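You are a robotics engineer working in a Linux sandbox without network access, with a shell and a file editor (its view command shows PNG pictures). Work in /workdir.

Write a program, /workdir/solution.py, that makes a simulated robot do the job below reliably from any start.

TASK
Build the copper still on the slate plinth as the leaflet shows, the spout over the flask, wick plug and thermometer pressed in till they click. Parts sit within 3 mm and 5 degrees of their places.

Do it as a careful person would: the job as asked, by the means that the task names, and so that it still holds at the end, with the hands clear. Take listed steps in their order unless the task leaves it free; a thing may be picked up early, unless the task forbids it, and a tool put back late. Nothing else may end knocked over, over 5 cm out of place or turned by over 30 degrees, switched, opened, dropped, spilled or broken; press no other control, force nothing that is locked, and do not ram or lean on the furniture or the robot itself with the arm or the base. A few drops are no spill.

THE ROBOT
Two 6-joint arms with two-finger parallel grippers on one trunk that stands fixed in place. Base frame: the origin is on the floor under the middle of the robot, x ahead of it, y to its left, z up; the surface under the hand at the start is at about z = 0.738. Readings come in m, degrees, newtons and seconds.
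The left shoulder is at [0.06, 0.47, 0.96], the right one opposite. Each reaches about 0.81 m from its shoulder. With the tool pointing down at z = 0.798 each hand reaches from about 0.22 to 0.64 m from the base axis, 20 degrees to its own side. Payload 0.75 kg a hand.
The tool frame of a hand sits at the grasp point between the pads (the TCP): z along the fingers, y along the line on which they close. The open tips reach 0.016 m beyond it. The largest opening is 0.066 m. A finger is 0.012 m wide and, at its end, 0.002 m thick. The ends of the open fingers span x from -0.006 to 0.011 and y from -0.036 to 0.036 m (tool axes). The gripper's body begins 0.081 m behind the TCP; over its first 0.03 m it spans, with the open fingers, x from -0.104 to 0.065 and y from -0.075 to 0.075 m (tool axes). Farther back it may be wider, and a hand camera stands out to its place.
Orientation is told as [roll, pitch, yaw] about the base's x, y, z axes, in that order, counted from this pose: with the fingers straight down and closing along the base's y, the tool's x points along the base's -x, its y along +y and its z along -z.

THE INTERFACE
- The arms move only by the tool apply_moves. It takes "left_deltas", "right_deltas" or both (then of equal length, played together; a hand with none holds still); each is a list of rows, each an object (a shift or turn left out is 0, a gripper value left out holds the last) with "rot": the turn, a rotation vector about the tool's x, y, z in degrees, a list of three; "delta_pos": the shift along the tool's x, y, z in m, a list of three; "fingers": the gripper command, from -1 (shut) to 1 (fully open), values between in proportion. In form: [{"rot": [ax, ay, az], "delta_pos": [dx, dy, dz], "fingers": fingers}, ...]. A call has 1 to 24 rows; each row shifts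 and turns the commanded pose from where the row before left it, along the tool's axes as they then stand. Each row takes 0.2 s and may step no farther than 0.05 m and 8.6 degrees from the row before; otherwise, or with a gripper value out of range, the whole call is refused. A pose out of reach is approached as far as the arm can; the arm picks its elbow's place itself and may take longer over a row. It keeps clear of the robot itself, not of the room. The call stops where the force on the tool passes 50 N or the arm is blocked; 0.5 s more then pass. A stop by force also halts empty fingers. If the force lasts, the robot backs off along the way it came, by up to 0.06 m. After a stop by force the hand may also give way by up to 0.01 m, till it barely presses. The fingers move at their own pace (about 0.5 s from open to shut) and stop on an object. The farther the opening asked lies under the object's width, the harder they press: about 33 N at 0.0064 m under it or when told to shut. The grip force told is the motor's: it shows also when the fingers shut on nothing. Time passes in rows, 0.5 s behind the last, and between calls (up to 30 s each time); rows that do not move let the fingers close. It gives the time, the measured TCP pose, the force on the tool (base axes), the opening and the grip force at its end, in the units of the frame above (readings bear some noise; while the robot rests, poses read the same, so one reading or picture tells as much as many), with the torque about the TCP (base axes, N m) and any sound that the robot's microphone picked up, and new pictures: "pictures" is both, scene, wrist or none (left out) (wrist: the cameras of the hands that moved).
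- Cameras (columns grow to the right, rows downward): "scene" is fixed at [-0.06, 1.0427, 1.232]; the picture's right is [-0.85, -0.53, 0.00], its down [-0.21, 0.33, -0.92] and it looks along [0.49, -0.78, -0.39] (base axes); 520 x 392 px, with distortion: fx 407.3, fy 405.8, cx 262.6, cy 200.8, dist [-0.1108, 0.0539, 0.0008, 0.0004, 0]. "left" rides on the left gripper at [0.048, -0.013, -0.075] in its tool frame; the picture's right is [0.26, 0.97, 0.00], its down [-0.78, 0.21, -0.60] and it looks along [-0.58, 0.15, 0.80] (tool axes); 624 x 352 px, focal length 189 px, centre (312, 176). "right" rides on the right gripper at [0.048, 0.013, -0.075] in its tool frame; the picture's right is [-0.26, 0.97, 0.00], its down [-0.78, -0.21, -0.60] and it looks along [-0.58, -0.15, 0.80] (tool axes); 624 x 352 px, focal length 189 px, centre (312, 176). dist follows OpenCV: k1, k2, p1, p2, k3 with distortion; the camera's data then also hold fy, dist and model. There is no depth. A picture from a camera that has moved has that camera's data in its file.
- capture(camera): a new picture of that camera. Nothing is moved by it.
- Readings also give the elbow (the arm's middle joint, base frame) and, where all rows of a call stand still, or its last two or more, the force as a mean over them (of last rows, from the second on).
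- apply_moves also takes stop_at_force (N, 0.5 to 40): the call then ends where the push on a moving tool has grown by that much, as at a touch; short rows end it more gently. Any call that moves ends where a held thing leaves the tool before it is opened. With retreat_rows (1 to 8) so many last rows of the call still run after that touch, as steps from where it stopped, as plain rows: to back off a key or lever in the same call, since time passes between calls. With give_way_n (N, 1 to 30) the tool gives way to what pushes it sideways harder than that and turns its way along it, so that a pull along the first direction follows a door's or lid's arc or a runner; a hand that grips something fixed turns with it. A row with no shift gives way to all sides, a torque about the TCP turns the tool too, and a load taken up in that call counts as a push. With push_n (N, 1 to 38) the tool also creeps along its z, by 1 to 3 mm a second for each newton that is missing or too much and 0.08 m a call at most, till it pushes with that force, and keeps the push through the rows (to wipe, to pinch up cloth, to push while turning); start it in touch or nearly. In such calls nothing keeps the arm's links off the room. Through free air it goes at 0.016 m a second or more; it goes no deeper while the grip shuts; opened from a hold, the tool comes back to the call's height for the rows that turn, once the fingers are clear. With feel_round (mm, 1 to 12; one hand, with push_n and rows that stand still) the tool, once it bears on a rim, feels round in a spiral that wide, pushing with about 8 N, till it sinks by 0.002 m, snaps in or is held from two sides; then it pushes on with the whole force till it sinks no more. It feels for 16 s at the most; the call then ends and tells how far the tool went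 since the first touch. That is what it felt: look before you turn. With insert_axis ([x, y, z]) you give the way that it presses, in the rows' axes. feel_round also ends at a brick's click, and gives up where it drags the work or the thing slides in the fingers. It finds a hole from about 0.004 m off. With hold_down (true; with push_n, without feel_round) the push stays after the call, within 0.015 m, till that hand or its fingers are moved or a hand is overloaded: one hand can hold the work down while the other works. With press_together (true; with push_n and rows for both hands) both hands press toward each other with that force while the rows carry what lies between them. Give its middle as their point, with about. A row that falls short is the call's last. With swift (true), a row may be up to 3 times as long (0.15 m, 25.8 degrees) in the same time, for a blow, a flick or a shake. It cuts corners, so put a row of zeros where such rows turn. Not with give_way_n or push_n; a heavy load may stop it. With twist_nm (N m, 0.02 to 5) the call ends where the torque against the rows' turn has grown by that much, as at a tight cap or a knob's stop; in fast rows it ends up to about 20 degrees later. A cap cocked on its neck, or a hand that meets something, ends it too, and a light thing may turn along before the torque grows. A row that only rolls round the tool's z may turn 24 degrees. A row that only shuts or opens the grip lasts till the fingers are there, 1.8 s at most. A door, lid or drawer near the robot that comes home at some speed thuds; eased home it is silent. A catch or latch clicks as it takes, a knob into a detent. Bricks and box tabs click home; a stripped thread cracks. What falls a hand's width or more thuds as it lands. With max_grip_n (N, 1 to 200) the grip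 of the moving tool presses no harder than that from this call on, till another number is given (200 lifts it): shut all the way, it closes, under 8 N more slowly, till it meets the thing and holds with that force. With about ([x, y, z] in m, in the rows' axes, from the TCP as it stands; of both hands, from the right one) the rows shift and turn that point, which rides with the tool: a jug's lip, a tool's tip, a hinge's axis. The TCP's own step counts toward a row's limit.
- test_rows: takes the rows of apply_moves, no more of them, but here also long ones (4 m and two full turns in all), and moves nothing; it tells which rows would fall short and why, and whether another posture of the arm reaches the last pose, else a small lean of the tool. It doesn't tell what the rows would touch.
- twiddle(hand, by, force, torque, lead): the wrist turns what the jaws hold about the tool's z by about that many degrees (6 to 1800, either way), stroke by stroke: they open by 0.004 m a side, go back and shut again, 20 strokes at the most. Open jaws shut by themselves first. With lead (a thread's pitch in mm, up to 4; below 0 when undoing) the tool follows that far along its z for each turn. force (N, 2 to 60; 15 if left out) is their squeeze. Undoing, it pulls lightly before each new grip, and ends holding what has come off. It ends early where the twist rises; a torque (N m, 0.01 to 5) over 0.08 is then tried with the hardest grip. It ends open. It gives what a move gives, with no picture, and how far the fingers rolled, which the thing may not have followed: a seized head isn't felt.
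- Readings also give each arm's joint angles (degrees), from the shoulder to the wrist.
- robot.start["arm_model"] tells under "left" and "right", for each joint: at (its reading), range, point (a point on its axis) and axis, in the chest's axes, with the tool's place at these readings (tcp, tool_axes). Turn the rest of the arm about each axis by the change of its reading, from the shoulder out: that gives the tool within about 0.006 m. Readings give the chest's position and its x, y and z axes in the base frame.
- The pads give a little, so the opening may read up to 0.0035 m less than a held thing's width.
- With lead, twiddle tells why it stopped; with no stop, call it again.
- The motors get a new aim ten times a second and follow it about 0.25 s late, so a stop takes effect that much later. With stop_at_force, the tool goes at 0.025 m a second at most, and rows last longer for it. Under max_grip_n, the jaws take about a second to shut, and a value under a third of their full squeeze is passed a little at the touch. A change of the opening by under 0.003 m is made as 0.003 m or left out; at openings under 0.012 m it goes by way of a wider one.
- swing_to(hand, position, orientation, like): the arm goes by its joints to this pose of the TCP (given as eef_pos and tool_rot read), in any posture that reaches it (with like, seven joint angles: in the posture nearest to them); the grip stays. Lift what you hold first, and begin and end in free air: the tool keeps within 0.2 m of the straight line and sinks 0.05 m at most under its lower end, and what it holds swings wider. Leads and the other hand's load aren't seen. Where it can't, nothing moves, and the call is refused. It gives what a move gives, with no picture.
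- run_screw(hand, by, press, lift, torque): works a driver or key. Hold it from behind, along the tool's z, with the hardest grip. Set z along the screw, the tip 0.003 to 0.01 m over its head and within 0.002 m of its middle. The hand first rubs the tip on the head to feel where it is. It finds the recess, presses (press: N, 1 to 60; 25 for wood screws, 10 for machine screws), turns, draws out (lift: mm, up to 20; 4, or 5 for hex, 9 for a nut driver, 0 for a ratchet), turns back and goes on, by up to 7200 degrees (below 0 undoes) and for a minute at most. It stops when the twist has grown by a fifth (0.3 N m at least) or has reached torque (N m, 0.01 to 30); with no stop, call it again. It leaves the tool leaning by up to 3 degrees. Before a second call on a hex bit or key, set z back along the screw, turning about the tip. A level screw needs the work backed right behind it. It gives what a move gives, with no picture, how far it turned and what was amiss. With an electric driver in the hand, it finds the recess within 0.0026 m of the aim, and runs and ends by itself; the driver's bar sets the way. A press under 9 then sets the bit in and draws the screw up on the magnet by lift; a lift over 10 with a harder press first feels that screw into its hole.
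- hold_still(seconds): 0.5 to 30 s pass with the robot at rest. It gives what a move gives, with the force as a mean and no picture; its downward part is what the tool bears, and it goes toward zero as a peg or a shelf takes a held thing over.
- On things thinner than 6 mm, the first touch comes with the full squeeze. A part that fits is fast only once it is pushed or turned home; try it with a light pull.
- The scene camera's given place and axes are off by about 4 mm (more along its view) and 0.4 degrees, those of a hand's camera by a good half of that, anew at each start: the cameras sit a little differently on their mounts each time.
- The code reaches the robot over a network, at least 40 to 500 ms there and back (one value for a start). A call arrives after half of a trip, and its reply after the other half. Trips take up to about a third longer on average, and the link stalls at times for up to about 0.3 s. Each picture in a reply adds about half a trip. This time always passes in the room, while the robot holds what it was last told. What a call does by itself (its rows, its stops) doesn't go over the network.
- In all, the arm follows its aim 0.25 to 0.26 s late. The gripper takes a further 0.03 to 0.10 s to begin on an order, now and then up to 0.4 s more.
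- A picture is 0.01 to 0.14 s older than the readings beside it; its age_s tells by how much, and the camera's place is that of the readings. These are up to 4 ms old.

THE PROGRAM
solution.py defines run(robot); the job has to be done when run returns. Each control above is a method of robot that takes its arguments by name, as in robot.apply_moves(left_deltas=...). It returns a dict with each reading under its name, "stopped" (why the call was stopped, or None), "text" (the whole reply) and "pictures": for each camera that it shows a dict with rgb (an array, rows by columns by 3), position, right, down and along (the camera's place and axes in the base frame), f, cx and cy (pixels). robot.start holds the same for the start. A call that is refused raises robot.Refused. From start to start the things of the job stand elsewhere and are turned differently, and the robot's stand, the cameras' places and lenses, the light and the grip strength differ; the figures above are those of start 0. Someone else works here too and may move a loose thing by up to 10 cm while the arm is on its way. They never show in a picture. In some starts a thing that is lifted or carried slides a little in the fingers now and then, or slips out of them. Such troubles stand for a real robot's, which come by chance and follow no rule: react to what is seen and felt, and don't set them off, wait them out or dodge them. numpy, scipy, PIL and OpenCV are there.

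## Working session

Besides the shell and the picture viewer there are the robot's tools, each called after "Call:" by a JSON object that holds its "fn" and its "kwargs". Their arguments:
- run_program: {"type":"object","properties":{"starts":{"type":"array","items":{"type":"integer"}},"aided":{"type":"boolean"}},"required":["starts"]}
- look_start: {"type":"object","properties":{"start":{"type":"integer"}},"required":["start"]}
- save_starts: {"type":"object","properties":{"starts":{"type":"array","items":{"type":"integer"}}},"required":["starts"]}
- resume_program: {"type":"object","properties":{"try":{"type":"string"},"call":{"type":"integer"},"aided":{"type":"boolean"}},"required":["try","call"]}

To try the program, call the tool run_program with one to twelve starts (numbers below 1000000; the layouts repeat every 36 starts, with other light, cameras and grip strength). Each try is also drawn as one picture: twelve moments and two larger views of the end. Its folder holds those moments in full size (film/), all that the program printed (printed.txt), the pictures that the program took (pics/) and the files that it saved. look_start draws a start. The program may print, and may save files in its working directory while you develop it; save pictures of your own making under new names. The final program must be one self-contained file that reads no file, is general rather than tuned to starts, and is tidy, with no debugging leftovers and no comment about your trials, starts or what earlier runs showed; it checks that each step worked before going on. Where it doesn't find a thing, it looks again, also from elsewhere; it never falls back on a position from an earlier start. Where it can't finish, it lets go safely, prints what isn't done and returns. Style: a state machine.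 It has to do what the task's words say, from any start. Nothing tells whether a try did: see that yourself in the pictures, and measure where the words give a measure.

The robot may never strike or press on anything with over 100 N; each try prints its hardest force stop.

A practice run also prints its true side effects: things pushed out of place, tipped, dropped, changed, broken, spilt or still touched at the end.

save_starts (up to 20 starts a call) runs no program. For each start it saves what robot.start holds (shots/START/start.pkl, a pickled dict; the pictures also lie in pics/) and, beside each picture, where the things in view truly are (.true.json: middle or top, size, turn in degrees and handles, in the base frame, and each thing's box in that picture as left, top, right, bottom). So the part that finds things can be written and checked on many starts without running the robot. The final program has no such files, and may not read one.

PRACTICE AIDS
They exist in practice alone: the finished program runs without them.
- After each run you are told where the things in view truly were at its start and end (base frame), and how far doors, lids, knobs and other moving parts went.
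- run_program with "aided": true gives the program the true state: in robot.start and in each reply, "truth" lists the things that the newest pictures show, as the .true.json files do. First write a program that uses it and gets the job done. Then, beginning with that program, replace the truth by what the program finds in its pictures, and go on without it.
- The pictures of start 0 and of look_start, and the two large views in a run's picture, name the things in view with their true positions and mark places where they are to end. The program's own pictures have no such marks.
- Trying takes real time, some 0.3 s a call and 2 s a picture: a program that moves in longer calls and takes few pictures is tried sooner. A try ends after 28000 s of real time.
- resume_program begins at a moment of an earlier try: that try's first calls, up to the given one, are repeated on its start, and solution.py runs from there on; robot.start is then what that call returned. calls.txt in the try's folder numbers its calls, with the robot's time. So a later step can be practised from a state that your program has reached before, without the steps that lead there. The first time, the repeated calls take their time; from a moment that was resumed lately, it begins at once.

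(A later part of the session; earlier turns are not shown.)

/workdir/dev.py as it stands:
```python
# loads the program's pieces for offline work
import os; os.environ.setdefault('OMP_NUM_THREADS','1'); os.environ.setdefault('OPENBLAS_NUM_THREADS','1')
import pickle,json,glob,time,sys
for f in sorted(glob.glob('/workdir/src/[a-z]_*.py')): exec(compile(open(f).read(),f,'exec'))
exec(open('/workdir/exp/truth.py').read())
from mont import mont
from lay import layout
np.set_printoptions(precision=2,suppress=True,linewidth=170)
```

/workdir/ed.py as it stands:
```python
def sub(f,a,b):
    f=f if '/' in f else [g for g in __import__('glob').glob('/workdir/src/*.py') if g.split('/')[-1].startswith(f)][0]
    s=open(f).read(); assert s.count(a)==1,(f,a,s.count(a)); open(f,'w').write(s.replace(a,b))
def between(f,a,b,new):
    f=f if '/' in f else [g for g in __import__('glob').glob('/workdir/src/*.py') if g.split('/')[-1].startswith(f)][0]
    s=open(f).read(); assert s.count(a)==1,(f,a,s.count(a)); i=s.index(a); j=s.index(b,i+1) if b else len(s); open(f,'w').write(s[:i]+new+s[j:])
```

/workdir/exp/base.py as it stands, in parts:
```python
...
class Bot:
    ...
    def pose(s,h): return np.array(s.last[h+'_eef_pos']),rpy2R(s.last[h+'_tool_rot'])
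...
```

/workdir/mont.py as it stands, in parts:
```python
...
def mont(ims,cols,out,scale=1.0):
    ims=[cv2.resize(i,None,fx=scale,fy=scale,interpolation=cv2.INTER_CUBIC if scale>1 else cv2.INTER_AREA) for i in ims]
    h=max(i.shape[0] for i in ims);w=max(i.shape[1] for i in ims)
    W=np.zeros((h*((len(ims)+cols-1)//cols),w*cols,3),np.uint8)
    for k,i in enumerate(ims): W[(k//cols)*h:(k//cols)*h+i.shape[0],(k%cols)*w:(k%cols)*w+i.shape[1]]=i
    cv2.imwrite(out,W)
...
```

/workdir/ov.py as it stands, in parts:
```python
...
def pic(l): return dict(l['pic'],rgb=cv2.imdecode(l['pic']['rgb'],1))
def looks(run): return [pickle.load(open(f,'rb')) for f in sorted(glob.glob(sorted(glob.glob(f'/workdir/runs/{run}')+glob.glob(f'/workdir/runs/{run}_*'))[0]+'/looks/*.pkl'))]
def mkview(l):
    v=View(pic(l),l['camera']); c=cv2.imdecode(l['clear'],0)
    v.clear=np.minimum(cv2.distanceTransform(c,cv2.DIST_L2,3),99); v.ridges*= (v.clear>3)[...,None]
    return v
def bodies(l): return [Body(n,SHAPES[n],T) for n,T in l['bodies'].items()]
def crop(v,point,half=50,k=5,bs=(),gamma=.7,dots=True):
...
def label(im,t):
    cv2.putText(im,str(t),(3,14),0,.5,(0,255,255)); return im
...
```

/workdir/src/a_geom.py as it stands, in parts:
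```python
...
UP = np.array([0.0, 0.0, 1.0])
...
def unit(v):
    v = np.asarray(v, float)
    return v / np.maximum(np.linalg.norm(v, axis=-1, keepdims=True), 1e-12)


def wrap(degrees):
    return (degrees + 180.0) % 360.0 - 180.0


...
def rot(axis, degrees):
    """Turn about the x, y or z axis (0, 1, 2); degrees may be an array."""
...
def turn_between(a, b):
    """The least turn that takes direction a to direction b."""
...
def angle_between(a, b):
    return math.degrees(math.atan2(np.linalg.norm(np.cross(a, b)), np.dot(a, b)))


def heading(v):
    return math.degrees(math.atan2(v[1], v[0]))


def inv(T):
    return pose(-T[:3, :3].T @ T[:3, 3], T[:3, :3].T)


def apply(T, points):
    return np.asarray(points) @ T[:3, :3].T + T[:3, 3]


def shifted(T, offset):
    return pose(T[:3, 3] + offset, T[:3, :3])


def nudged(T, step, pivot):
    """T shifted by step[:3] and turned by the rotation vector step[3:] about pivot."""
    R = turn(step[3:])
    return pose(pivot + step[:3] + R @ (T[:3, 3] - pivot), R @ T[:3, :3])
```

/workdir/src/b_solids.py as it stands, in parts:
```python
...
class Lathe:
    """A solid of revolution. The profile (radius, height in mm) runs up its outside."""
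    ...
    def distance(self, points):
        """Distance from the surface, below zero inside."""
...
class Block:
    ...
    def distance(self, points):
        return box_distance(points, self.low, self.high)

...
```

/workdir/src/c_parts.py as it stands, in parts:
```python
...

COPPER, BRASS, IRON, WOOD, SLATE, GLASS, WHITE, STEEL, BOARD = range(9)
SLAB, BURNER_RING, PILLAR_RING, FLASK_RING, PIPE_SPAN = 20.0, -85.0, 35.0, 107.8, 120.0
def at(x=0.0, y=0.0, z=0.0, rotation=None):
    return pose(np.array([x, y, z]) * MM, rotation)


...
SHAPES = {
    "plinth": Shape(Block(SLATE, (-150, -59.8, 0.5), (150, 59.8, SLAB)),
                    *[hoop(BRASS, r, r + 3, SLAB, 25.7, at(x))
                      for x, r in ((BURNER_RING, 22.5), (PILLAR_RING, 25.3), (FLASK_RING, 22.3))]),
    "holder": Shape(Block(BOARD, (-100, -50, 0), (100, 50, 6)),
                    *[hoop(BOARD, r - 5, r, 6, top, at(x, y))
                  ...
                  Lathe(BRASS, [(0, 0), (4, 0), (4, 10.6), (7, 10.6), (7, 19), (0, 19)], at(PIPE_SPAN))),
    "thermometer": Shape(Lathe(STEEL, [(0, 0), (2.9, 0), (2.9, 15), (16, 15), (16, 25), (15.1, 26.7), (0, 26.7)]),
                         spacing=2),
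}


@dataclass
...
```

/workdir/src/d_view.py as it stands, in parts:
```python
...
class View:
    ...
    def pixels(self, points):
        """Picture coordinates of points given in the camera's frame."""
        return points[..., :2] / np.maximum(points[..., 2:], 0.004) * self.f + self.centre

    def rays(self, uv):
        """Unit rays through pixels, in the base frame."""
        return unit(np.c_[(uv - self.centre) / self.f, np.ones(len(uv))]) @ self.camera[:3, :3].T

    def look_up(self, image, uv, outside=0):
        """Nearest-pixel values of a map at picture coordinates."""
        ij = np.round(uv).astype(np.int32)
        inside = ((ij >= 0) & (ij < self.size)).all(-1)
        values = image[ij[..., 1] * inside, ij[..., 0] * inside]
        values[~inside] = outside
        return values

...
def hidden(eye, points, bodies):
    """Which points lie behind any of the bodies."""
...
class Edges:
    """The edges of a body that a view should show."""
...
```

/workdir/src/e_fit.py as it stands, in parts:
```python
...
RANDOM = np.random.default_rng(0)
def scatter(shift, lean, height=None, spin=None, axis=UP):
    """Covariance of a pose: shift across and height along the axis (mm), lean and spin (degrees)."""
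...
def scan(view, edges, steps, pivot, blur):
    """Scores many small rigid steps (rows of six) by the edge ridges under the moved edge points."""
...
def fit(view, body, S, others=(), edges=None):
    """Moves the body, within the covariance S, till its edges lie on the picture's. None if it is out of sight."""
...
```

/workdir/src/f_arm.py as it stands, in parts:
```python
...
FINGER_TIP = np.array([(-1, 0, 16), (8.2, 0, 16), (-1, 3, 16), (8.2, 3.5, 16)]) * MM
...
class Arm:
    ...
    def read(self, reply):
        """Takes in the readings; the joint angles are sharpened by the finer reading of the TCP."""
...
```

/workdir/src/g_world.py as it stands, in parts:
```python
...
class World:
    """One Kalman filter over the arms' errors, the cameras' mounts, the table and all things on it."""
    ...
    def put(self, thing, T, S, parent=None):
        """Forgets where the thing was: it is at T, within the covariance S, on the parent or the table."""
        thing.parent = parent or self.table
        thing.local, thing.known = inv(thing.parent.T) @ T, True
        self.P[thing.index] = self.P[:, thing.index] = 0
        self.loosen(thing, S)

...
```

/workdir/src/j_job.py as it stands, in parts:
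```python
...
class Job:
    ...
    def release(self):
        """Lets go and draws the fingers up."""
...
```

View /workdir/v/o.png

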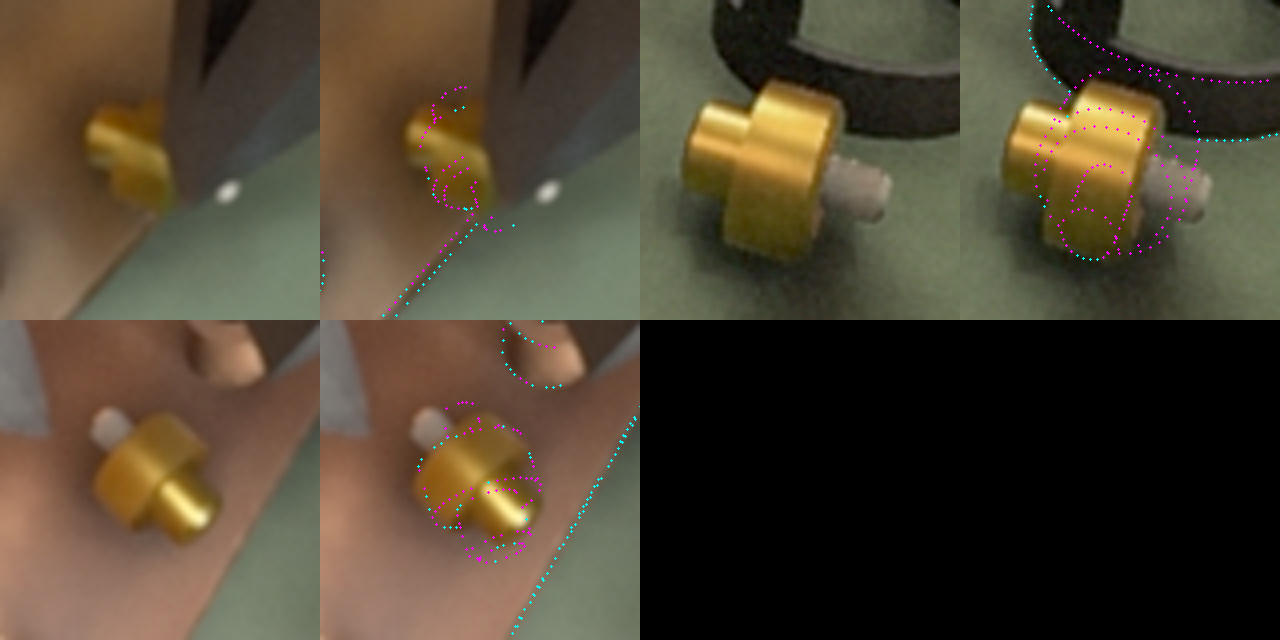

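```bash
cd /workdir && grep -E "true seat|SOUND|^press|^approach (wick|therm)" runs/014_start18/printed.txt | cut -c1-150; grep -A14 "^press wick" runs/014_start18/printed.txt | sed -E 's/lead.*F/F/' | cut -c1-120; grep -h "^approach wick" runs/016_start{9,12,16}/printed.txt; python - <<'EOF'
from ov import *
ims=[]
for r,ns in (('016_start12',(229,230,258,259)),('016_start16',(500,501))):
  for l in looks(r):
    if l['n'] in ns:
        v=mkview(l); bs=bodies(l); p=[b for b in bs if b.name=='wick'][0].middle; d=np.linalg.norm(p-l['camera'][:3,3])
        ims+=[label(crop(v,p,*((53,4) if d<.13 else (26,8)),bs,dots=False),l['n'])]; ims[-1]=cv2.resize(ims[-1],(424,424))
        T=inv(l['bodies']['wick'])@l['tools'][1]; print(l['n'],apply(T,FINGER_TIP[:2])[:,2]*1e3)
mont(ims,3,'v/o.png')
for r in ('014_start18','016_start12'):
  for n,name,k,rep in pickle.load(open(f'runs/{r}/log.pkl','rb')):
    ex=[l for l in rep['text'].split('\n') if not l.startswith(('left','right','time','chest','taken'))]
    if ex: print(r,n,ex)
EOF
```

```text
   true seat [-85.   -1.   19.5] model [-85.2   0.   20. ]
   true seat [107.    1.   19.5] model [108.2   0.   20. ]
   true seat [35.  -0.  19.5] model [35.2  0.  20. ]
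approach wick call 194 t=262 real=215 right final=True cost=7.7 q=[ 37.  64.  50. -32.  92. -48.]
press wick call 338 t=450 real=396
   true seat [-2. -6. 28.] model [ 0.  0. 20.]
approach wick call 354 t=467 real=414 left final=True cost=1.9 q=[-54.  49.  61.   4.  56. -11.]
press wick call 397 t=528 real=457
  SOUND 404 ['heard: snap']
   true seat [ 0.  0. 20.] model [ 0.  0. 20.]
   true seat [-85.   -1.   19.5] model [-85.2   0.   20. ]
   true seat [-1.  0. 50.] model [ 0.  0. 52.]
   true seat [ 0.   1.  60.5] model [ 0.  0. 60.]
   true seat [ 0.  1. 70.] model [ 0.   0.  70.4]
   true seat [ 0.  0. 40.] model [ 0.   0.  41.8]
   true seat [-0.5  0.6 74.5] model [ 0.  0. 74.]
   true seat [-0.5 -1.6 10.5] model [ 0.   0.  12.8]
   true seat [ 0.5 -1.  10. ] model [ 0.  0. 10.]
approach thermometer call 834 t=1144 real=1034 right final=True cost=1.6 q=[ 29.  44.  82.  13.  32. -25.]
press thermometer call 888 t=1221 real=1150
  SOUND 898 ['heard: snap']
   true seat [ 0.5  0.  69.5] model [ 0.   0.  68.1]
press wick call 338 t=450 real=396
   push 339 [-0.1 -0.1 -0. ] [ 0.1  0.1 -0.1] F [-4.2 -5.9  9.1]
   push 340 [-0.2 -0.3  0.2] [ 0.1  0.1 -0.1] F [-6.  -8.2 13.5]
   push 341 [-0.4 -0.4  0.2] [ 0.  -0.  -0.2] F [-3.2 -2.6 18.2]
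   push 342 [-0.4 -0.5  0.3] [-0.   0.  -0.2] F [-3.4 -0.6 20.6]
   push 343 [-0.4 -0.5  0.3] [-0.1  0.  -0.2] F [-2.2 -1.4 23.2]
   push 344 [-0.3 -0.5  0.4] [-0.1  0.  -0.2] F [-1.1 -2.3 24.2]
   push 345 [-0.3 -0.4  0.5] [-0.2  0.  -0.1] F [-2.6 -5.2 29.4]
   push 346 [-0.3 -0.4  0.5] [-0.3  0.   0.1] F [-2.6 -3.5 29.9]
   push 347 [-0.2 -0.3  0.5] [-0.3 -0.   0.2] F [-2.  -4.1 32.8]
   push 348 [ 0.1 -0.4  0.8] [-0.4 -0.   0.2] F [-0.5 -0.5 36.3]
   push 349 [ 0.  -0.5  0.9] [-0.4 -0.1  0.2] F [ 0.7  2.9 39.6]
release wick call 349 t=462 real=408
check wick call 352 t=467 real=412
   look 353 r 0.2s burn(np.float64(0.63),157,2) wick(np.float64(0.19),81,0) flas(np.float64(0.25),59,2) | err vs burn [ 
--
press wick call 397 t=528 real=457
   push 398 [ 0.1 -0.1  0.5] [ 0. -0.  0.] F [-1.   1.8 11.6]
   push 399 [-0.1 -0.1  0.9] [-0.1 -0.1  0.1] F [-5.5  6.1 15.3]
   push 400 [-0.1 -0.3  1.9] [-0.1 -0.2  0. ] F [-0.5  0.2 16. ]
   push 401 [-0.2 -0.1  2.8] [-0.  -0.1 -0.2] F [-2.2  3.  19.5]
   push 402 [-0.2 -0.2  3. ] [-0.  -0.1 -0.3] F [-2.8  3.4 21.9]
   push 403 [-0.2 -0.3  3.3] [-0.1 -0.  -0.2] F [ 1.5 -2.3 25.2]
  SOUND 404 ['heard: snap']
   push 404 [ 0.2 -0.9  6.7] [-0.2  0.1 -0.1] F [ 1.8 -2.  24.3]
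   push 405 [ 0.4 -1.1  6.8] [-0.2  0.  -0.1] F [-0.6  0.1 26.3]
   push 406 [ 0.6 -1.3  7. ] [-0.2 -0.1 -0. ] F [ 0.3  0.3 30.3]
   push 407 [ 0.8 -1.3  7.1] [-0.2 -0.2 -0. ] F [-1.9  1.9 30.3]
   push 408 [ 0.8 -1.4  7.2] [-0.2 -0.3  0. ] F [-2.3  3.  37.4]
   push 409 [ 0.8 -1.3  7.3] [-0.2 -0.2  0.1] F [-2.5  2.8 40.2]
release wick call 409 t=541 real=475
approach wick call 212 t=237 real=195 right final=False cost=8.1 q=[  11.   55.   58.    2.   69. -142.]
approach wick call 247 t=280 real=221 right final=True cost=5.9 q=[44. 50. 75. 20. 77. 35.]
approach wick call 178 t=203 real=173 right final=False cost=8.2 q=[ 38.  21. 129. -13.  36. -46.]
approach wick call 204 t=237 real=195 right final=True cost=5.5 q=[ 33.  30. 135. 107.  37.  21.]
approach wick call 192 t=198 real=181 right final=False cost=10.0 q=[  9.  27. 116.   5.  45.  20.]
approach wick call 221 t=233 real=207 right final=True cost=6.9 q=[ 66.  62.  47.  -9.  94. -22.]
approach wick call 236 t=257 real=221 right final=True cost=4.6 q=[ 60.  43.  82.   5.  52. -64.]
229 [13.73  7.2 ]
230 [13.72  7.2 ]
258 [13.63  7.15]
259 [13.63  7.15]
500 [ 4.93 12.54]
501 [ 4.93 12.54]
014_start18 404 ['heard: snap']
014_start18 898 ['heard: snap']
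016_start12 316 ['stops so far: 1, the hardest at 55 N', 'stopped in row 1 (right hand): the force on the tool passed its limit at 55 N (the readings are from after the stop); the commanded pose is now the measured one']
016_start12 317 ['stops so far: 1, the hardest at 55 N']
```

View /workdir/v/o.png

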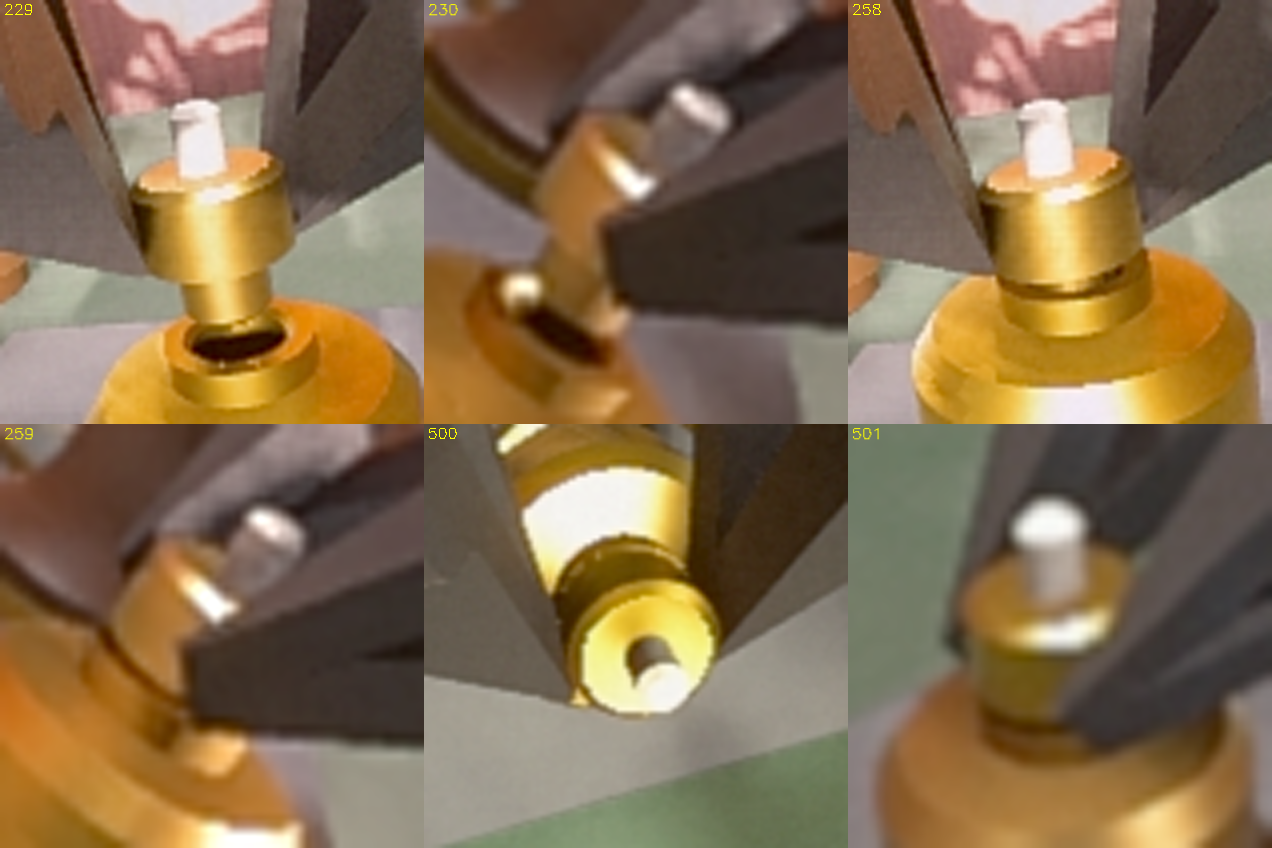

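```bash
cd /workdir
python - <<'EOF'
from ov import *
L=looks('016_start25')[:12]
mont([label(cv2.resize(pic(l)['rgb'][::-1,::-1,::-1],None,fx=.8,fy=.8,interpolation=cv2.INTER_AREA),l['n']) for l in L],3,'v/o.png')
EOF
```

```text
(no output)
```

View /workdir/v/o.png

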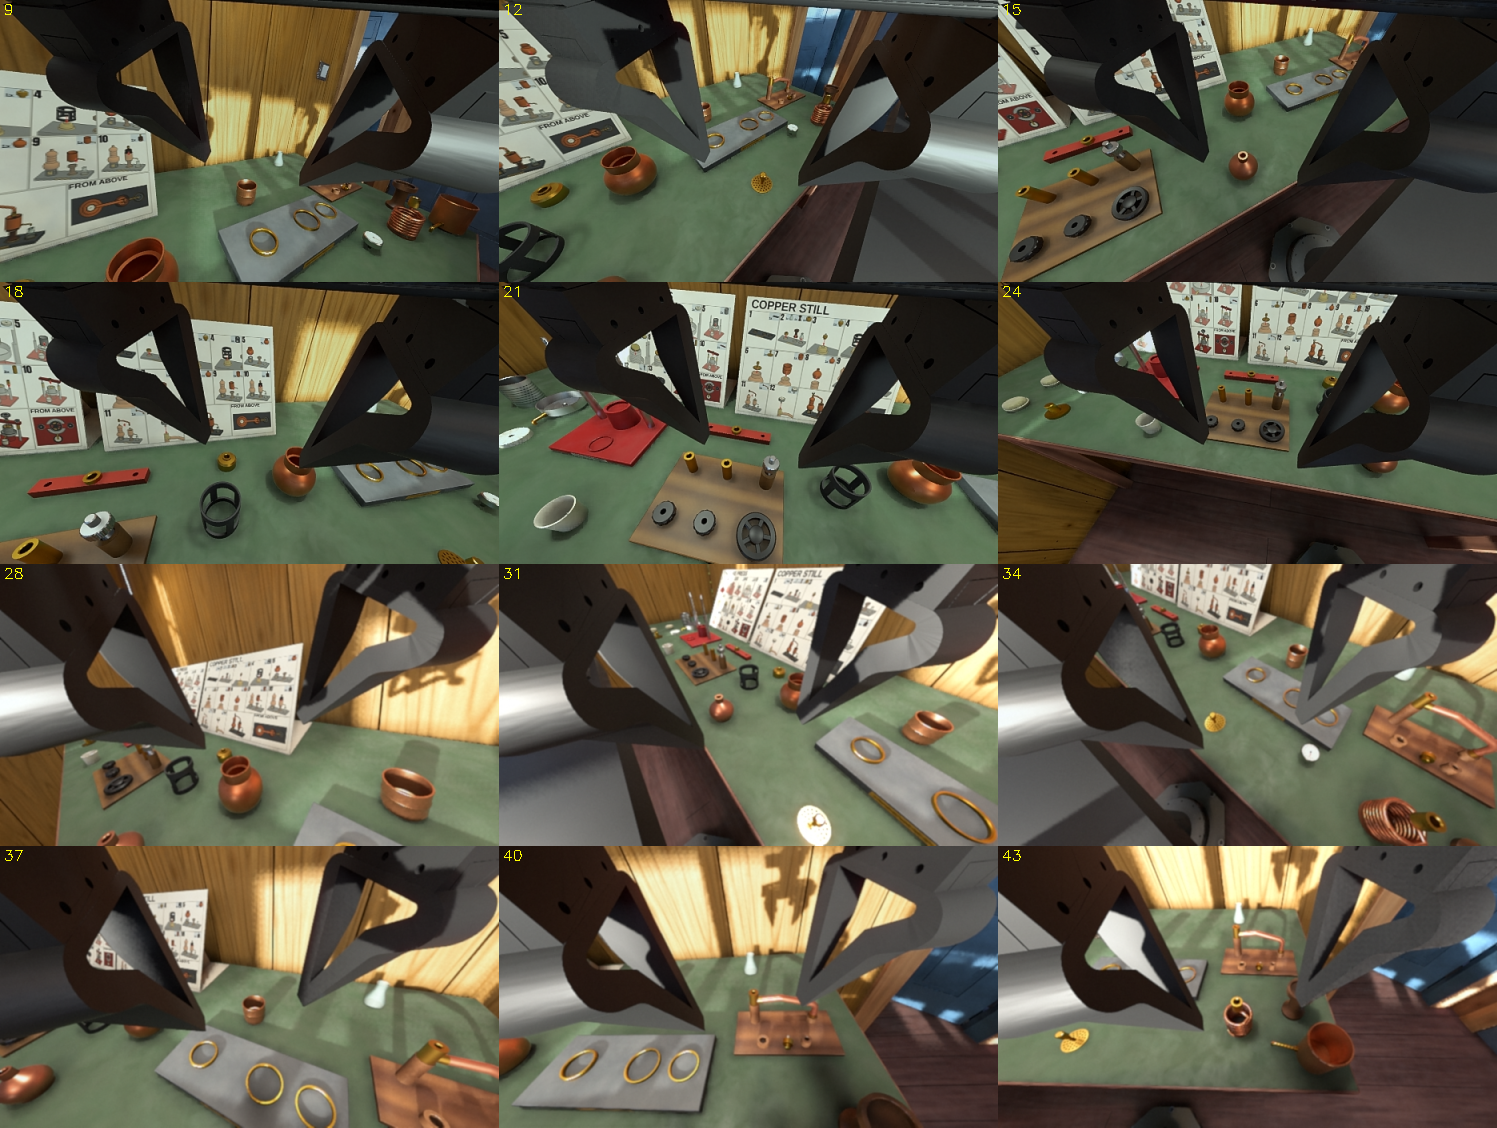

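```bash
cd /workdir && cat > c1.py <<'EOF'
from ov import *
def tints(view):
    r,g,b=cv2.split(np.log(view.smooth+8))
    t=cv2.merge([r-g,b-g,(r+g+b)/3])
    green=(t[...,0]<-0.04)&(t[...,1]<-0.04)&(view.clear>4)&(t[...,2]>3.6)
    return t,np.median(t[green],axis=0),green.mean()
if __name__=='__main__':
  D={}
  for r in sorted(glob.glob('runs/016*')):
    L=looks(r[5:]); L=L[:12]+L[12::6]; o=[]
    for l in L:
        v=mkview(l); t,ref,fr=tints(v); t-=ref; o.append(np.r_[ref,fr]); bs=bodies(l); eye=v.camera[:3,3]
        if fr<.08: continue
        for b in bs:
            if b.name=='wick' and l['state'] not in('lift','carry','insert') or b.name=='thermometer' and b.T[2,2]<.9: continue
            k=RANDOM.choice(len(b.shape.points),150); P=apply(b.T,b.shape.points[k]); N=b.shape.normals[k]@b.T[:3,:3].T
            uv=v.pixels(apply(inv(v.camera),P)); ok=((N*unit(eye-P)).sum(1)>RANDOM.random(150)*.7+.2)&(v.look_up(v.clear,uv)>4)&(apply(inv(v.camera),P)[:,2]>.03)&(np.linalg.norm(P-eye,axis=1)<.55)
            ok[ok]=~hidden(eye,P[ok],bs)
            for s,c in zip(b.shape.stuff[k][ok],v.look_up(t,uv[ok])): D.setdefault((b.name,int(s)),[]).append(c)
        P=np.c_[RANDOM.uniform(.33,.6,150),RANDOM.uniform(-.45,.3,150),np.full(150,l['floor'])]; uv=v.pixels(apply(inv(v.camera),P)); ok=(v.look_up(v.clear,uv)>4)&(apply(inv(v.camera),P)[:,2]>.03)&~hidden(eye,P,bs)
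        D.setdefault(('table',9),[]).extend(v.look_up(t,uv[ok]))
    o=np.array(o); print(r,o[:6].mean(0),o[:6].std(0),o[6:12].mean(0),o[6:12].std(0))
  pickle.dump(D,open('col.pkl','wb')); ims=[]
  for k,c in sorted(D.items(),key=lambda a:a[0][1]):
    c=np.array(c); print(k,len(c),np.median(c,0),(np.percentile(c,84,axis=0)-np.percentile(c,16,axis=0))/2)
EOF
python c1.py
```

```text
runs/016_start0 [-0.06 -0.24  4.66  0.07] [0.01 0.01 0.03 0.04] [-0.11 -0.25  4.55  0.16] [0.01 0.   0.04 0.04]
runs/016_start12 [nan nan nan  0.] [nan nan nan  0.] [-0.05 -0.17  4.83  0.04] [0.   0.01 0.05 0.03]
runs/016_start16 [-0.11 -0.24  4.62  0.26] [0.01 0.01 0.05 0.05] [-0.17 -0.37  4.64  0.22] [0.01 0.01 0.05 0.05]
runs/016_start25 [-0.2  -0.27  4.6   0.3 ] [0.01 0.   0.02 0.06] [-0.1  -0.25  4.74  0.21] [0.01 0.   0.06 0.03]
runs/016_start5 [-0.08 -0.36  4.54  0.24] [0.   0.01 0.07 0.06] [-0.05 -0.28  4.63  0.03] [0.   0.   0.06 0.02]
runs/016_start9 [-0.07 -0.22  4.7   0.2 ] [0.01 0.01 0.08 0.05] [nan nan nan  0.] [nan nan nan  0.]
('boiler', 0) 743 [ 0.68 -0.31 -0.43] [0.16 0.22 0.42]
('column', 0) 558 [ 0.54 -0.21 -0.47] [0.15 0.15 0.45]
('dome', 0) 513 [ 0.62 -0.15 -0.25] [0.14 0.15 0.41]
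('cooler', 0) 112 [ 0.82 -0.23 -0.74] [0.33 0.14 0.38]
('pipe', 0) 310 [ 0.49 -0.06  0.22] [0.17 0.16 0.37]
('coil', 0) 294 [ 0.58 -0.16 -0.23] [0.18 0.17 0.49]
('plinth', 1) 127 [ 0.32 -0.15  0.03] [0.11 0.27 0.36]
('burner', 1) 1022 [ 0.4  -0.67 -0.2 ] [0.17 0.36 0.58]
('sieve', 1) 1204 [ 0.43 -0.64 -0.2 ] [0.12 0.29 0.35]
('pipe', 1) 239 [ 0.4  -0.61 -0.16] [0.14 0.32 0.35]
('coil', 1) 42 [ 0.36 -0.6  -0.43] [0.1  0.36 0.53]
('wick', 1) 141 [ 0.45 -0.7  -0.23] [0.19 0.44 0.77]
('cooler', 1) 2 [ 0.34 -0.28  0.06] [0.03 0.12 0.15]
('stove', 2) 816 [ 0.08  0.12 -0.67] [0.09 0.09 0.49]
('pillar', 3) 688 [ 0.53 -0.05 -0.67] [0.13 0.12 0.45]
('plinth', 4) 1377 [0.15 0.22 0.22] [0.06 0.04 0.21]
('flask', 5) 801 [0.07 0.17 0.19] [0.06 0.05 0.31]
('leaflet', 6) 673 [0.17 0.21 0.73] [0.05 0.04 0.25]
('wick', 6) 26 [0.23 0.12 0.4 ] [0.08 0.23 0.49]
('thermometer', 7) 644 [0.11 0.2  0.71] [0.05 0.12 0.53]
('holder', 8) 823 [ 0.48 -0.12 -0.1 ] [0.06 0.08 0.26]
('table', 9) 3567 [-0. -0.  0.] [0.03 0.02 0.12]
numpy/_core/fromnumeric.py:3860: RuntimeWarning: Mean of empty slice.
  return _methods._mean(a, axis=axis, dtype=dtype,
numpy/_core/_methods.py:136: RuntimeWarning: invalid value encountered in divide
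  ret = um.true_divide(
```

```bash
cd /workdir && python - <<'EOF'
s=open('c1.py').read()
a=s.index('    green=(t'); b=s.index("if __name__")
s=s[:a]+'''    P=np.stack(np.meshgrid(np.arange(.3,.66,.015),np.arange(-.5,.5,.015),[.74]),-1).reshape(-1,3); loc=apply(inv(view.camera),P); uv=view.pixels(loc)
    c=view.look_up(t,uv)[(view.look_up(view.clear,uv)>4)&(loc[:,2]>.03)]
    if len(c)<200: return t,np.zeros(3),0
    near=cdist(c[:,:2],c[:,:2])<.04; k=near[near.sum(1).argmax()]
    return t,np.median(c[k],0),k.mean()
'''+s[b:]
s=s.replace("if fr<.08","if fr<.3")
s+='''
  for k,c in sorted(D.items(),key=lambda a:a[0][1]):
    c=np.array(c)
    if len(c)<100: continue
    im=np.full((200,300,3),255,np.uint8)
    for a,b,L in c[:900]:
        cv2.circle(im,(int(20+a*100),int(50-b*100)),0,(0,0,0),-1); cv2.circle(im,(int(170+a*100),int(70-L*55)),0,(200,0,0),-1)
    cv2.circle(im,(20,50),3,(0,200,0)); cv2.circle(im,(170,70),3,(0,200,0)); cv2.rectangle(im,(0,0),(299,199),(0,0,0)); cv2.putText(im,f'{k[0]} {k[1]}',(3,12),0,.45,(0,0,255)); ims.append(im)
  mont(ims,5,'v/o.png')
'''
open('c1.py','w').write(s)
EOF
python c1.py
```

```text
runs/016_start0 [-0.02 -0.25  4.66  0.37] [0.01 0.01 0.03 0.06] [-0.12 -0.25  4.6   0.39] [0.01 0.01 0.05 0.06]
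runs/016_start12 [ 0.02 -0.15  4.66  0.56] [0.   0.   0.06 0.06] [-0.02 -0.15  4.86  0.51] [0.01 0.   0.07 0.09]
runs/016_start16 [-0.12 -0.25  4.64  0.52] [0.   0.01 0.05 0.03] [-0.18 -0.38  4.66  0.39] [0.01 0.   0.04 0.06]
runs/016_start25 [-0.21 -0.28  4.58  0.49] [0.   0.01 0.04 0.05] [-0.1  -0.25  4.74  0.53] [0.01 0.   0.04 0.08]
runs/016_start5 [-0.07 -0.36  4.54  0.46] [0.01 0.   0.06 0.04] [-0.02 -0.27  4.61  0.45] [0.01 0.01 0.07 0.08]
runs/016_start9 [-0.07 -0.22  4.71  0.51] [0.01 0.01 0.08 0.05] [ 0.02 -0.25  4.76  0.49] [0.01 0.   0.06 0.06]
('coil', 0) 625 [ 0.59 -0.24 -0.33] [0.18 0.22 0.49]
('pipe', 0) 538 [ 0.51 -0.12  0.09] [0.2  0.17 0.46]
('cooler', 0) 289 [ 0.71 -0.25 -0.78] [0.3  0.21 0.48]
('boiler', 0) 856 [ 0.65 -0.28 -0.39] [0.18 0.22 0.43]
('column', 0) 803 [ 0.55 -0.23 -0.47] [0.17 0.15 0.52]
('dome', 0) 752 [ 0.63 -0.2  -0.34] [0.15 0.17 0.45]
('plinth', 1) 205 [ 0.33 -0.17 -0.03] [0.1  0.3  0.37]
('coil', 1) 86 [ 0.35 -0.84 -0.64] [0.12 0.48 0.45]
('pipe', 1) 417 [ 0.39 -0.63 -0.22] [0.14 0.36 0.4 ]
('burner', 1) 1614 [ 0.37 -0.69 -0.27] [0.17 0.37 0.62]
('sieve', 1) 1966 [ 0.4  -0.66 -0.2 ] [0.14 0.34 0.4 ]
('cooler', 1) 2 [ 0.59 -1.09 -0.75] [0.05 0.17 0.15]
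('wick', 1) 231 [ 0.42 -0.7  -0.56] [0.2  0.43 0.81]
('stove', 2) 1014 [ 0.08  0.11 -0.73] [0.08 0.09 0.49]
('pillar', 3) 1185 [ 0.46 -0.04 -0.52] [0.14 0.12 0.52]
('plinth', 4) 2218 [0.13 0.22 0.18] [0.06 0.04 0.21]
('flask', 5) 1187 [0.05 0.17 0.14] [0.06 0.06 0.3 ]
('leaflet', 6) 1049 [0.14 0.21 0.7 ] [0.07 0.05 0.25]
('wick', 6) 26 [ 0.18  0.19 -0.24] [0.06 0.13 0.65]
('thermometer', 7) 1049 [0.1  0.18 0.6 ] [0.07 0.12 0.56]
('holder', 8) 1405 [ 0.47 -0.13 -0.16] [0.06 0.13 0.27]
('table', 9) 5399 [ 0.    0.   -0.01] [0.02 0.02 0.11]
```

View /workdir/v/o.png

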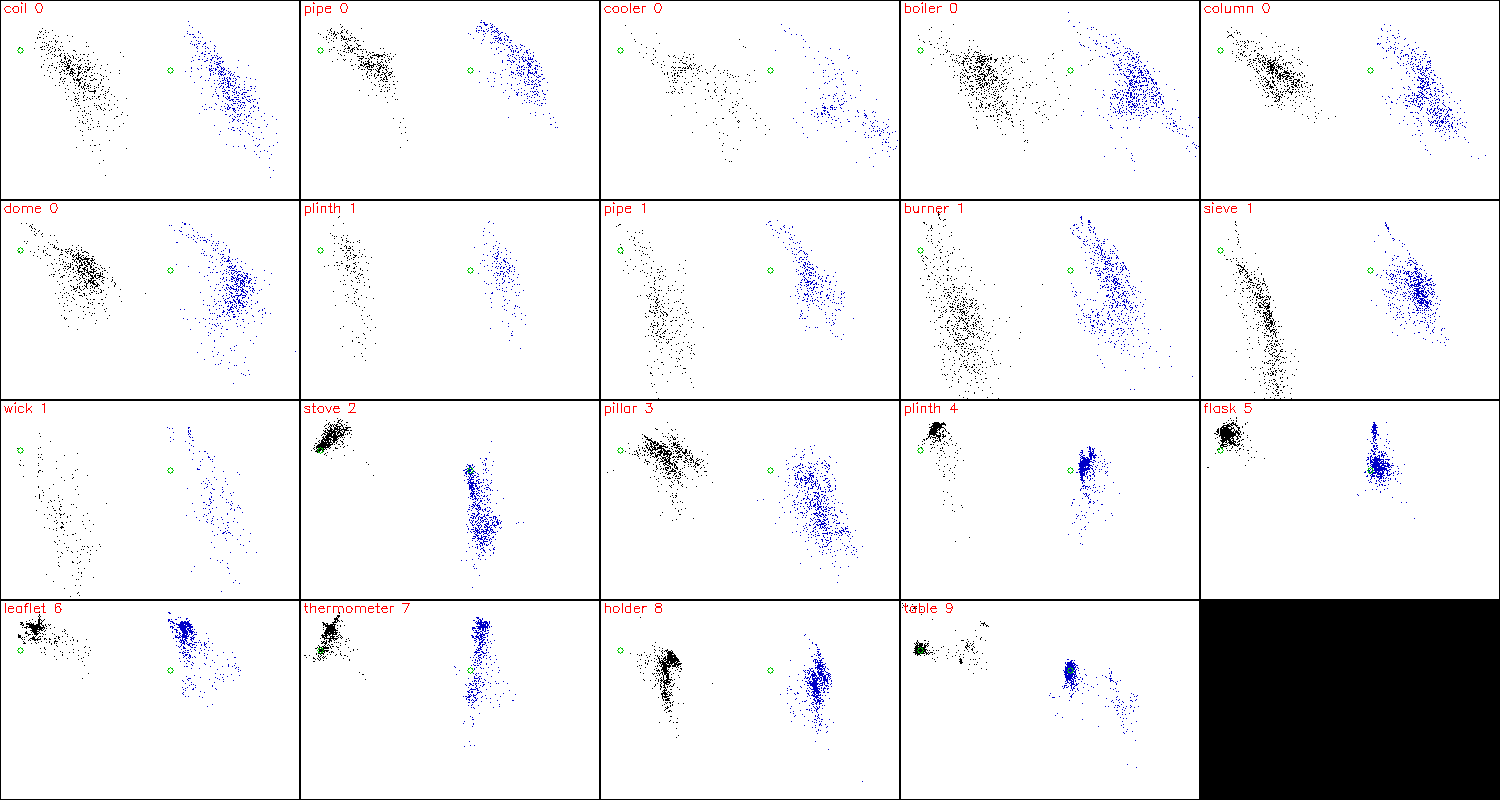

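```bash
cd /workdir && cat > src/i_find.py <<'EOF'


# ---------------------------------------------------------------- finding things

def ramp(x, low, high):
    return np.clip((x - low) / (high - low), 0, 1)


def tints(view):
    """Redness, blueness and lightness of each pixel."""
    r, g, b = cv2.split(np.log(view.smooth + 8))
    return cv2.merge([r - g, b - g, (r + g + b) / 3])


def judge_colours(views, floor):
    """Gives each of one camera's views maps of how well its pixels suit each stuff, judged against the table's colour."""
    spots = np.stack(np.meshgrid(np.arange(0.3, 0.66, 0.02), np.arange(-0.5, 0.5, 0.02), [floor]), -1).reshape(-1, 3)
    maps = [tints(view) for view in views]
    shown = [view.look_up(tint, uv[seen]) for view, tint in zip(views, maps) for uv, seen in [view.project(spots)]]
    hues = np.vstack(shown)[:, :2]
    alike = cdist(hues[::4], hues) < 0.04
    hue = np.median(hues[alike[alike.sum(1).argmax()]], axis=0)
    lights = [tint[np.linalg.norm(tint[:, :2] - hue, axis=1) < 0.06, 2] for tint in shown]
    for view, tint, light in zip(views, maps, lights):
        red, blue, light = cv2.split(tint - np.r_[hue, np.median(light if len(light) > 20 else np.hstack(lights))])
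        warm = ramp(red, 0.15, 0.3) * (0.4 + 0.6 * ramp(blue + red, -0.25, 0.05))
        grey = ramp(red, 0.36, 0.26) * ramp(blue, 0.05, 0.11)
        suits = {COPPER: warm, WOOD: warm, BOARD: warm, SLATE: grey * ramp(light, -0.5, -0.25),
                 BRASS: ramp(red, 0.08, 0.16) * ramp(blue + 0.8 * red, 0.25, -0.1),
                 IRON: ramp(red, 0.4, 0.3) * ramp(light - 2 * blue, -0.4, -0.7), GLASS: grey * ramp(light, -0.5, -0.25),
                 WHITE: grey * ramp(light, 0.1, 0.45), STEEL: ramp(red, 0.4, 0.3) * (0.5 + 0.5 * grey),
                 TABLE: ramp(np.hypot(red, blue), 0.12, 0.07) * ramp(light, -1.0, -0.7)}
        view.colours = np.dstack([suits[stuff] for stuff in sorted(suits)]).astype(np.float32)


def colour_score(views, points, stuff):
    """How well the views show the stuffs at the points, averaged over the last axis."""
    total, count = 0.0, 0.3 * len(stuff)
    for view in views:
        uv, seen = view.project(points)
        ij = np.round(uv).astype(np.int32) * seen[..., None]
        total, count = total + (view.colours[ij[..., 1], ij[..., 0], stuff] * seen).sum(-1), count + seen.sum(-1)
    return total / count


def resting_poses(shape, keyed):
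    """The poses in which a shape stays put on a level top, with its middle over the origin; upright first."""
    if keyed:
        z, a = np.linspace(-1, 1, 2000), np.arange(2000) * 2.39996
    else:
        z, a = -np.cos(np.radians(np.arange(181))), np.zeros(181)
    downs = np.c_[np.sqrt(1 - z * z) * np.cos(a), np.sqrt(1 - z * z) * np.sin(a), z]
    lowest = (np.vstack([shape.points, shape.creases[:, :3]]) @ downs.T).max(0)
    height = lowest - downs @ shape.points.mean(0)
    stable = height <= np.where(downs @ downs.T > (0.93 if keyed else 0.995), height, np.inf).min(1)
    poses = [pose(lowest[k] * UP, turn_between(downs[k], -UP)) for k in np.flatnonzero(stable | (z == -1))]
    return [shifted(T, -apply(T, shape.middle) * [1, 1, 0]) for T in poses]


class Finder:
    """Looks for things all over the table, in several views at once."""
    CELL = 0.007

    def __init__(self, world, views):
        self.world, self.views, self.floor = world, views, world.table.T[2, 3]
        self.grid = np.stack(np.meshgrid(np.arange(0.14, 0.88, self.CELL), np.arange(-0.68, 0.68, self.CELL),
                                         [self.floor], indexing="ij"), -1)[:, :, 0]
        for tray in (world.things["plinth"], world.things["holder"]):
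            if tray.known:
                top = tray.shape.solids[0].high
                self.grid[(np.abs(apply(inv(tray.T), self.grid)) < top)[..., :2].all(-1), 2] += top[2]

    def overlaps(self, body):
        points = apply(body.T, body.shape.points[::5])
        for other in self.world.bodies(self.world.things[body.name]):
            if np.linalg.norm(other.middle - body.middle) < other.shape.radius + body.shape.radius:
                local = apply(inv(other.T), points)
                within = other.name not in ("plinth", "holder", "pipe") and np.linalg.norm(other.middle - body.middle) < 0.03
                if within or np.mean(other.shape.distance(local, 0.003) < 0.001) > 0.3:
                    return True
        return False

    def guesses(self, thing, rest, spins, count):
        """Poses like rest, turned by one of the spins, at which the colours suit the thing."""
        shape = thing.shape
        weight = np.where(shape.stuff == STEEL, 0.1, 1.0) * (1.3 + shape.normals @ rest[2, :3])
        weight /= np.sqrt(np.bincount(shape.stuff, weight)[shape.stuff])
        k = RANDOM.choice(len(weight), 48, replace=False, p=weight / weight.sum())
        turned = (apply(rest, shape.points[k]) @ rot(2, spins).transpose(0, 2, 1)).astype(np.float32)
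        grid = self.grid.astype(np.float32)
        score = colour_score(self.views, grid[:, :, None] + turned[RANDOM.integers(len(spins), size=48), np.arange(48)],
                             shape.stuff[k])
        around = cv2.GaussianBlur(score, (0, 0), min(shape.radius, 0.05) / self.CELL).ravel()
        best = np.argsort(0.6 * around - score.ravel())[:700]
        spots = grid.reshape(-1, 3)[best]
        score = colour_score(self.views, spots[:, None, None] + turned, shape.stuff[k]) - 0.6 * around[best, None]
        while count and score.max() > 0.1:
            i, j = np.unravel_index(np.argmax(score), score.shape)
            body = thing.body.at(pose(spots[i], rot(2, spins[j])) @ rest)
            score[np.ix_(np.linalg.norm(spots - spots[i], axis=1) < 0.025, np.abs(wrap(spins - spins[j])) < 100)] = 0
            if not self.overlaps(body):
                count -= 1
                yield body

    def weigh(self, body, spin):
        """Fits a guess to the views that show it best; gives how well it is borne out, and the fitted body."""
        others, pivot = self.world.bodies(self.world.things[body.name]), body.middle
        near = sorted(self.views, key=lambda view: np.linalg.norm(view.camera[:3, 3] - pivot) -
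                      0.5 * view.project(apply(body.T, body.shape.points[::20]))[1].mean())[:5]
        shown = [(view, edges) for view in near for edges in [Edges(view, body, others, cell=1.8)] if len(edges) >= 15]
        if not shown:
            return 0.0, body
        step = np.zeros(6)
        for reach, blur in ((1.0, 3), (0.35, 1.2)):
            steps = step + RANDOM.uniform(-reach, reach, (500, 6)) * [0.011, 0.011, 0, 0, 0, math.radians(spin)]
            step = steps[np.argmax(sum(scan(view, edges, steps, pivot, blur) for view, edges in shown))]
        body = body.at(nudged(body.T, step, pivot))
        matches = [m for m in (fit(view, body, scatter(1.5, 0.7), others) for view, _ in shown) if m]
        weights = np.sqrt([m.count for m in matches])
        support = weights @ [m.merit for m in matches] / (weights.sum() + 3)
        k = np.flatnonzero(body.shape.normals @ body.T[2, :3] > -0.5)[::3]
        colour = colour_score(near, apply(body.T, body.shape.points[k]), body.shape.stuff[k])
        self.last = support, colour
        return support * math.sqrt(colour), body

    def best(self, thing, toppled):
        """The most likely pose of the thing and how well it is borne out."""
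        keyed, holder = thing.name in ("plinth", "holder", "cooler", "pipe"), self.world.things["holder"]
        rests = resting_poses(thing.shape, keyed)[thing.name == "pipe":None if toppled else 1]
        results = [(0.0, thing.body)]
        for rest in rests:
            turns = keyed or abs(rest[2, 2]) < 0.99
            spin = min(40, 1.0 / thing.shape.radius) * turns
            for guess in self.guesses(thing, rest, np.arange(0, 360 if turns else 1, 12), 8 if turns else 5):
                results.append(self.weigh(guess, spin))
        if thing.name == "pipe" and holder.known:
            results.append(self.weigh(thing.body.at(holder.T @ PIPE_IN_HOLDER), 3))
        self.results = results
        return max(results, key=lambda result: result[0])
EOF
python - <<'EOF'
from ed import *
sub('c','STEEL, BOARD = range(9)','STEEL, BOARD, TABLE = range(10)')
sub('c','''(15.1, 26.7), (0, 26.7)]),
                         spacing=2),
}
''','''(15.1, 26.7), (0, 26.7)]),
                         Lathe(WHITE, [(0, 26), (14, 26), (14, 26.7), (0, 26.7)], rims=False, limbs=False), spacing=2),
}
PIPE_IN_HOLDER = at(-60, 25, 12)
''')
sub('d','''    def rays(self, uv):''','''    def project(self, points):
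        """Picture coordinates of points in the base frame, and whether the picture has them clear of the hands."""
        local = apply(inv(self.camera).astype(points.dtype), points.reshape(-1, 3)).reshape(points.shape)
        uv = self.pixels(local)
        return uv, (self.look_up(self.clear, uv) > 3) & (local[..., 2] > 0.02)

    def rays(self, uv):''')
EOF
cat > d1.py <<'EOF'
from ov import *
class R:
    def __init__(s,k): s.start=pickle.load(open(f'shots/{k%36}/start.pkl','rb'))
ORDER=['plinth','holder','pipe','boiler','cooler','coil','pillar','stove','dome','column','flask','burner','sieve','thermometer','wick']
if __name__=='__main__':
  if sys.argv[1]=='rests':
    for n in ORDER[2:]: print(n,[round(angle_between(T[:3,2],UP)) for T in resting_poses(SHAPES[n],n in('cooler','pipe'))])
    sys.exit()
  for r in sys.argv[1:]:
    L=looks(r)[:12]; V=[mkview(l) for l in L]; W=World(R(int(r.split('start')[1]))); W.table.local[2,3]=L[-1]['floor']; B=L[-1]['bodies']
    judge_colours(V[:6],L[-1]['floor']); judge_colours(V[6:],L[-1]['floor']); o=[]; t00=time.time()
    for n in ORDER:
        t0=time.time(); F=Finder(W,V); s,b=F.best(W.things[n],n in('wick','thermometer')); tb=b.at(B[n])
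        wrong=max([q for q,c in F.results if np.linalg.norm(c.middle-tb.middle)>.015]+[0]); e=np.linalg.norm(b.middle-tb.middle)*1e3
        o.append(f'{n[:4]} {s:.2f}/{wrong:.2f}'+(f' ERR{e:.0f}' if e>4 else '')+(f' YAW{angle_between(b.T[:3,0],tb.T[:3,0]):.0f}' if n in('plinth','holder','cooler','pipe') and angle_between(b.T[:3,0],tb.T[:3,0])>4 else ''))
        W.put(W.things[n],B[n],scatter(1,1))
    print(r,f'{time.time()-t00:.0f}s',' | '.join(o),flush=True)
EOF
python d1.py rests; (python d1.py 016_start0 016_start5 016_start9 > o1.txt 2>&1 &); python d1.py 016_start12 016_start16 016_start25; sleep 5; cat o1.txt
```

```text
pipe [0, 92, 95]
boiler [0, 47, 109, 180]
cooler [0, 89, 89, 89, 180]
coil [0, 90, 180]
pillar [0, 89, 180]
stove [0, 90, 180]
dome [0, 73, 120, 180]
column [0, 90, 180]
flask [0, 100, 180]
burner [0, 88, 180]
sieve [0, 117, 180]
thermometer [0, 49, 90, 180]
wick [0, 60, 90, 127, 180]
016_start12 32s plin 0.50/0.31 | hold 0.13/0.13 ERR334 | pipe 0.48/0.00 | boil 0.47/0.22 | cool 0.52/0.52 YAW5 | coil 0.43/0.19 | pill 0.53/0.09 | stov 0.04/0.04 ERR441 | dome 0.53/0.18 | colu 0.42/0.14 | flas 0.14/0.14 ERR517 | burn 0.49/0.17 | siev 0.54/0.13 | ther 0.45/0.22 | wick 0.27/0.27 ERR284
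016_start16 32s plin 0.32/0.32 ERR23 YAW180 | hold 0.46/0.21 | pipe 0.43/0.00 | boil 0.52/0.14 | cool 0.15/0.15 ERR903 YAW57 | coil 0.34/0.26 | pill 0.47/0.11 | stov 0.03/0.03 ERR423 | dome 0.42/0.20 | colu 0.48/0.12 | flas 0.42/0.18 | burn 0.51/0.17 | siev 0.51/0.07 | ther 0.44/0.24 | wick 0.22/0.22 ERR944
016_start25 33s plin 0.46/0.28 | hold 0.49/0.23 | pipe 0.37/0.00 | boil 0.56/0.18 | cool 0.14/0.14 ERR756 YAW55 | coil 0.44/0.20 | pill 0.39/0.21 | stov 0.46/0.04 | dome 0.53/0.21 | colu 0.49/0.12 | flas 0.28/0.12 | burn 0.40/0.15 | siev 0.49/0.17 | ther 0.48/0.20 | wick 0.27/0.26
016_start0 32s plin 0.13/0.13 ERR427 YAW179 | hold 0.13/0.13 ERR284 YAW170 | pipe 0.47/0.00 | boil 0.45/0.17 | cool 0.15/0.15 ERR886 YAW133 | coil 0.41/0.26 | pill 0.46/0.12 | stov 0.38/0.03 | dome 0.42/0.16 | colu 0.46/0.20 | flas 0.30/0.12 | burn 0.44/0.14 | siev 0.52/0.09 | ther 0.39/0.23 | wick 0.18/0.18 ERR92
016_start5 32s plin 0.10/0.10 ERR16 YAW11 | hold 0.54/0.23 | pipe 0.49/0.00 | boil 0.51/0.10 | cool 0.38/0.38 ERR39 YAW120 | coil 0.46/0.11 | pill 0.49/0.13 | stov 0.35/0.05 | dome 0.52/0.16 | colu 0.45/0.14 | flas 0.35/0.03 | burn 0.51/0.14 | siev 0.44/0.09 | ther 0.18/0.18 ERR685 | wick 0.23/0.18
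016_start9 33s plin 0.47/0.26 | hold 0.57/0.13 | pipe 0.44/0.00 | boil 0.50/0.16 | cool 0.42/0.42 ERR26 YAW71 | coil 0.48/0.25 | pill 0.43/0.24 | stov 0.37/0.04 | dome 0.50/0.17 | colu 0.42/0.11 | flas 0.31/0.23 | burn 0.47/0.16 | siev 0.51/0.10 | ther 0.20/0.20 ERR498 | wick 0.19/0.19 ERR958
```

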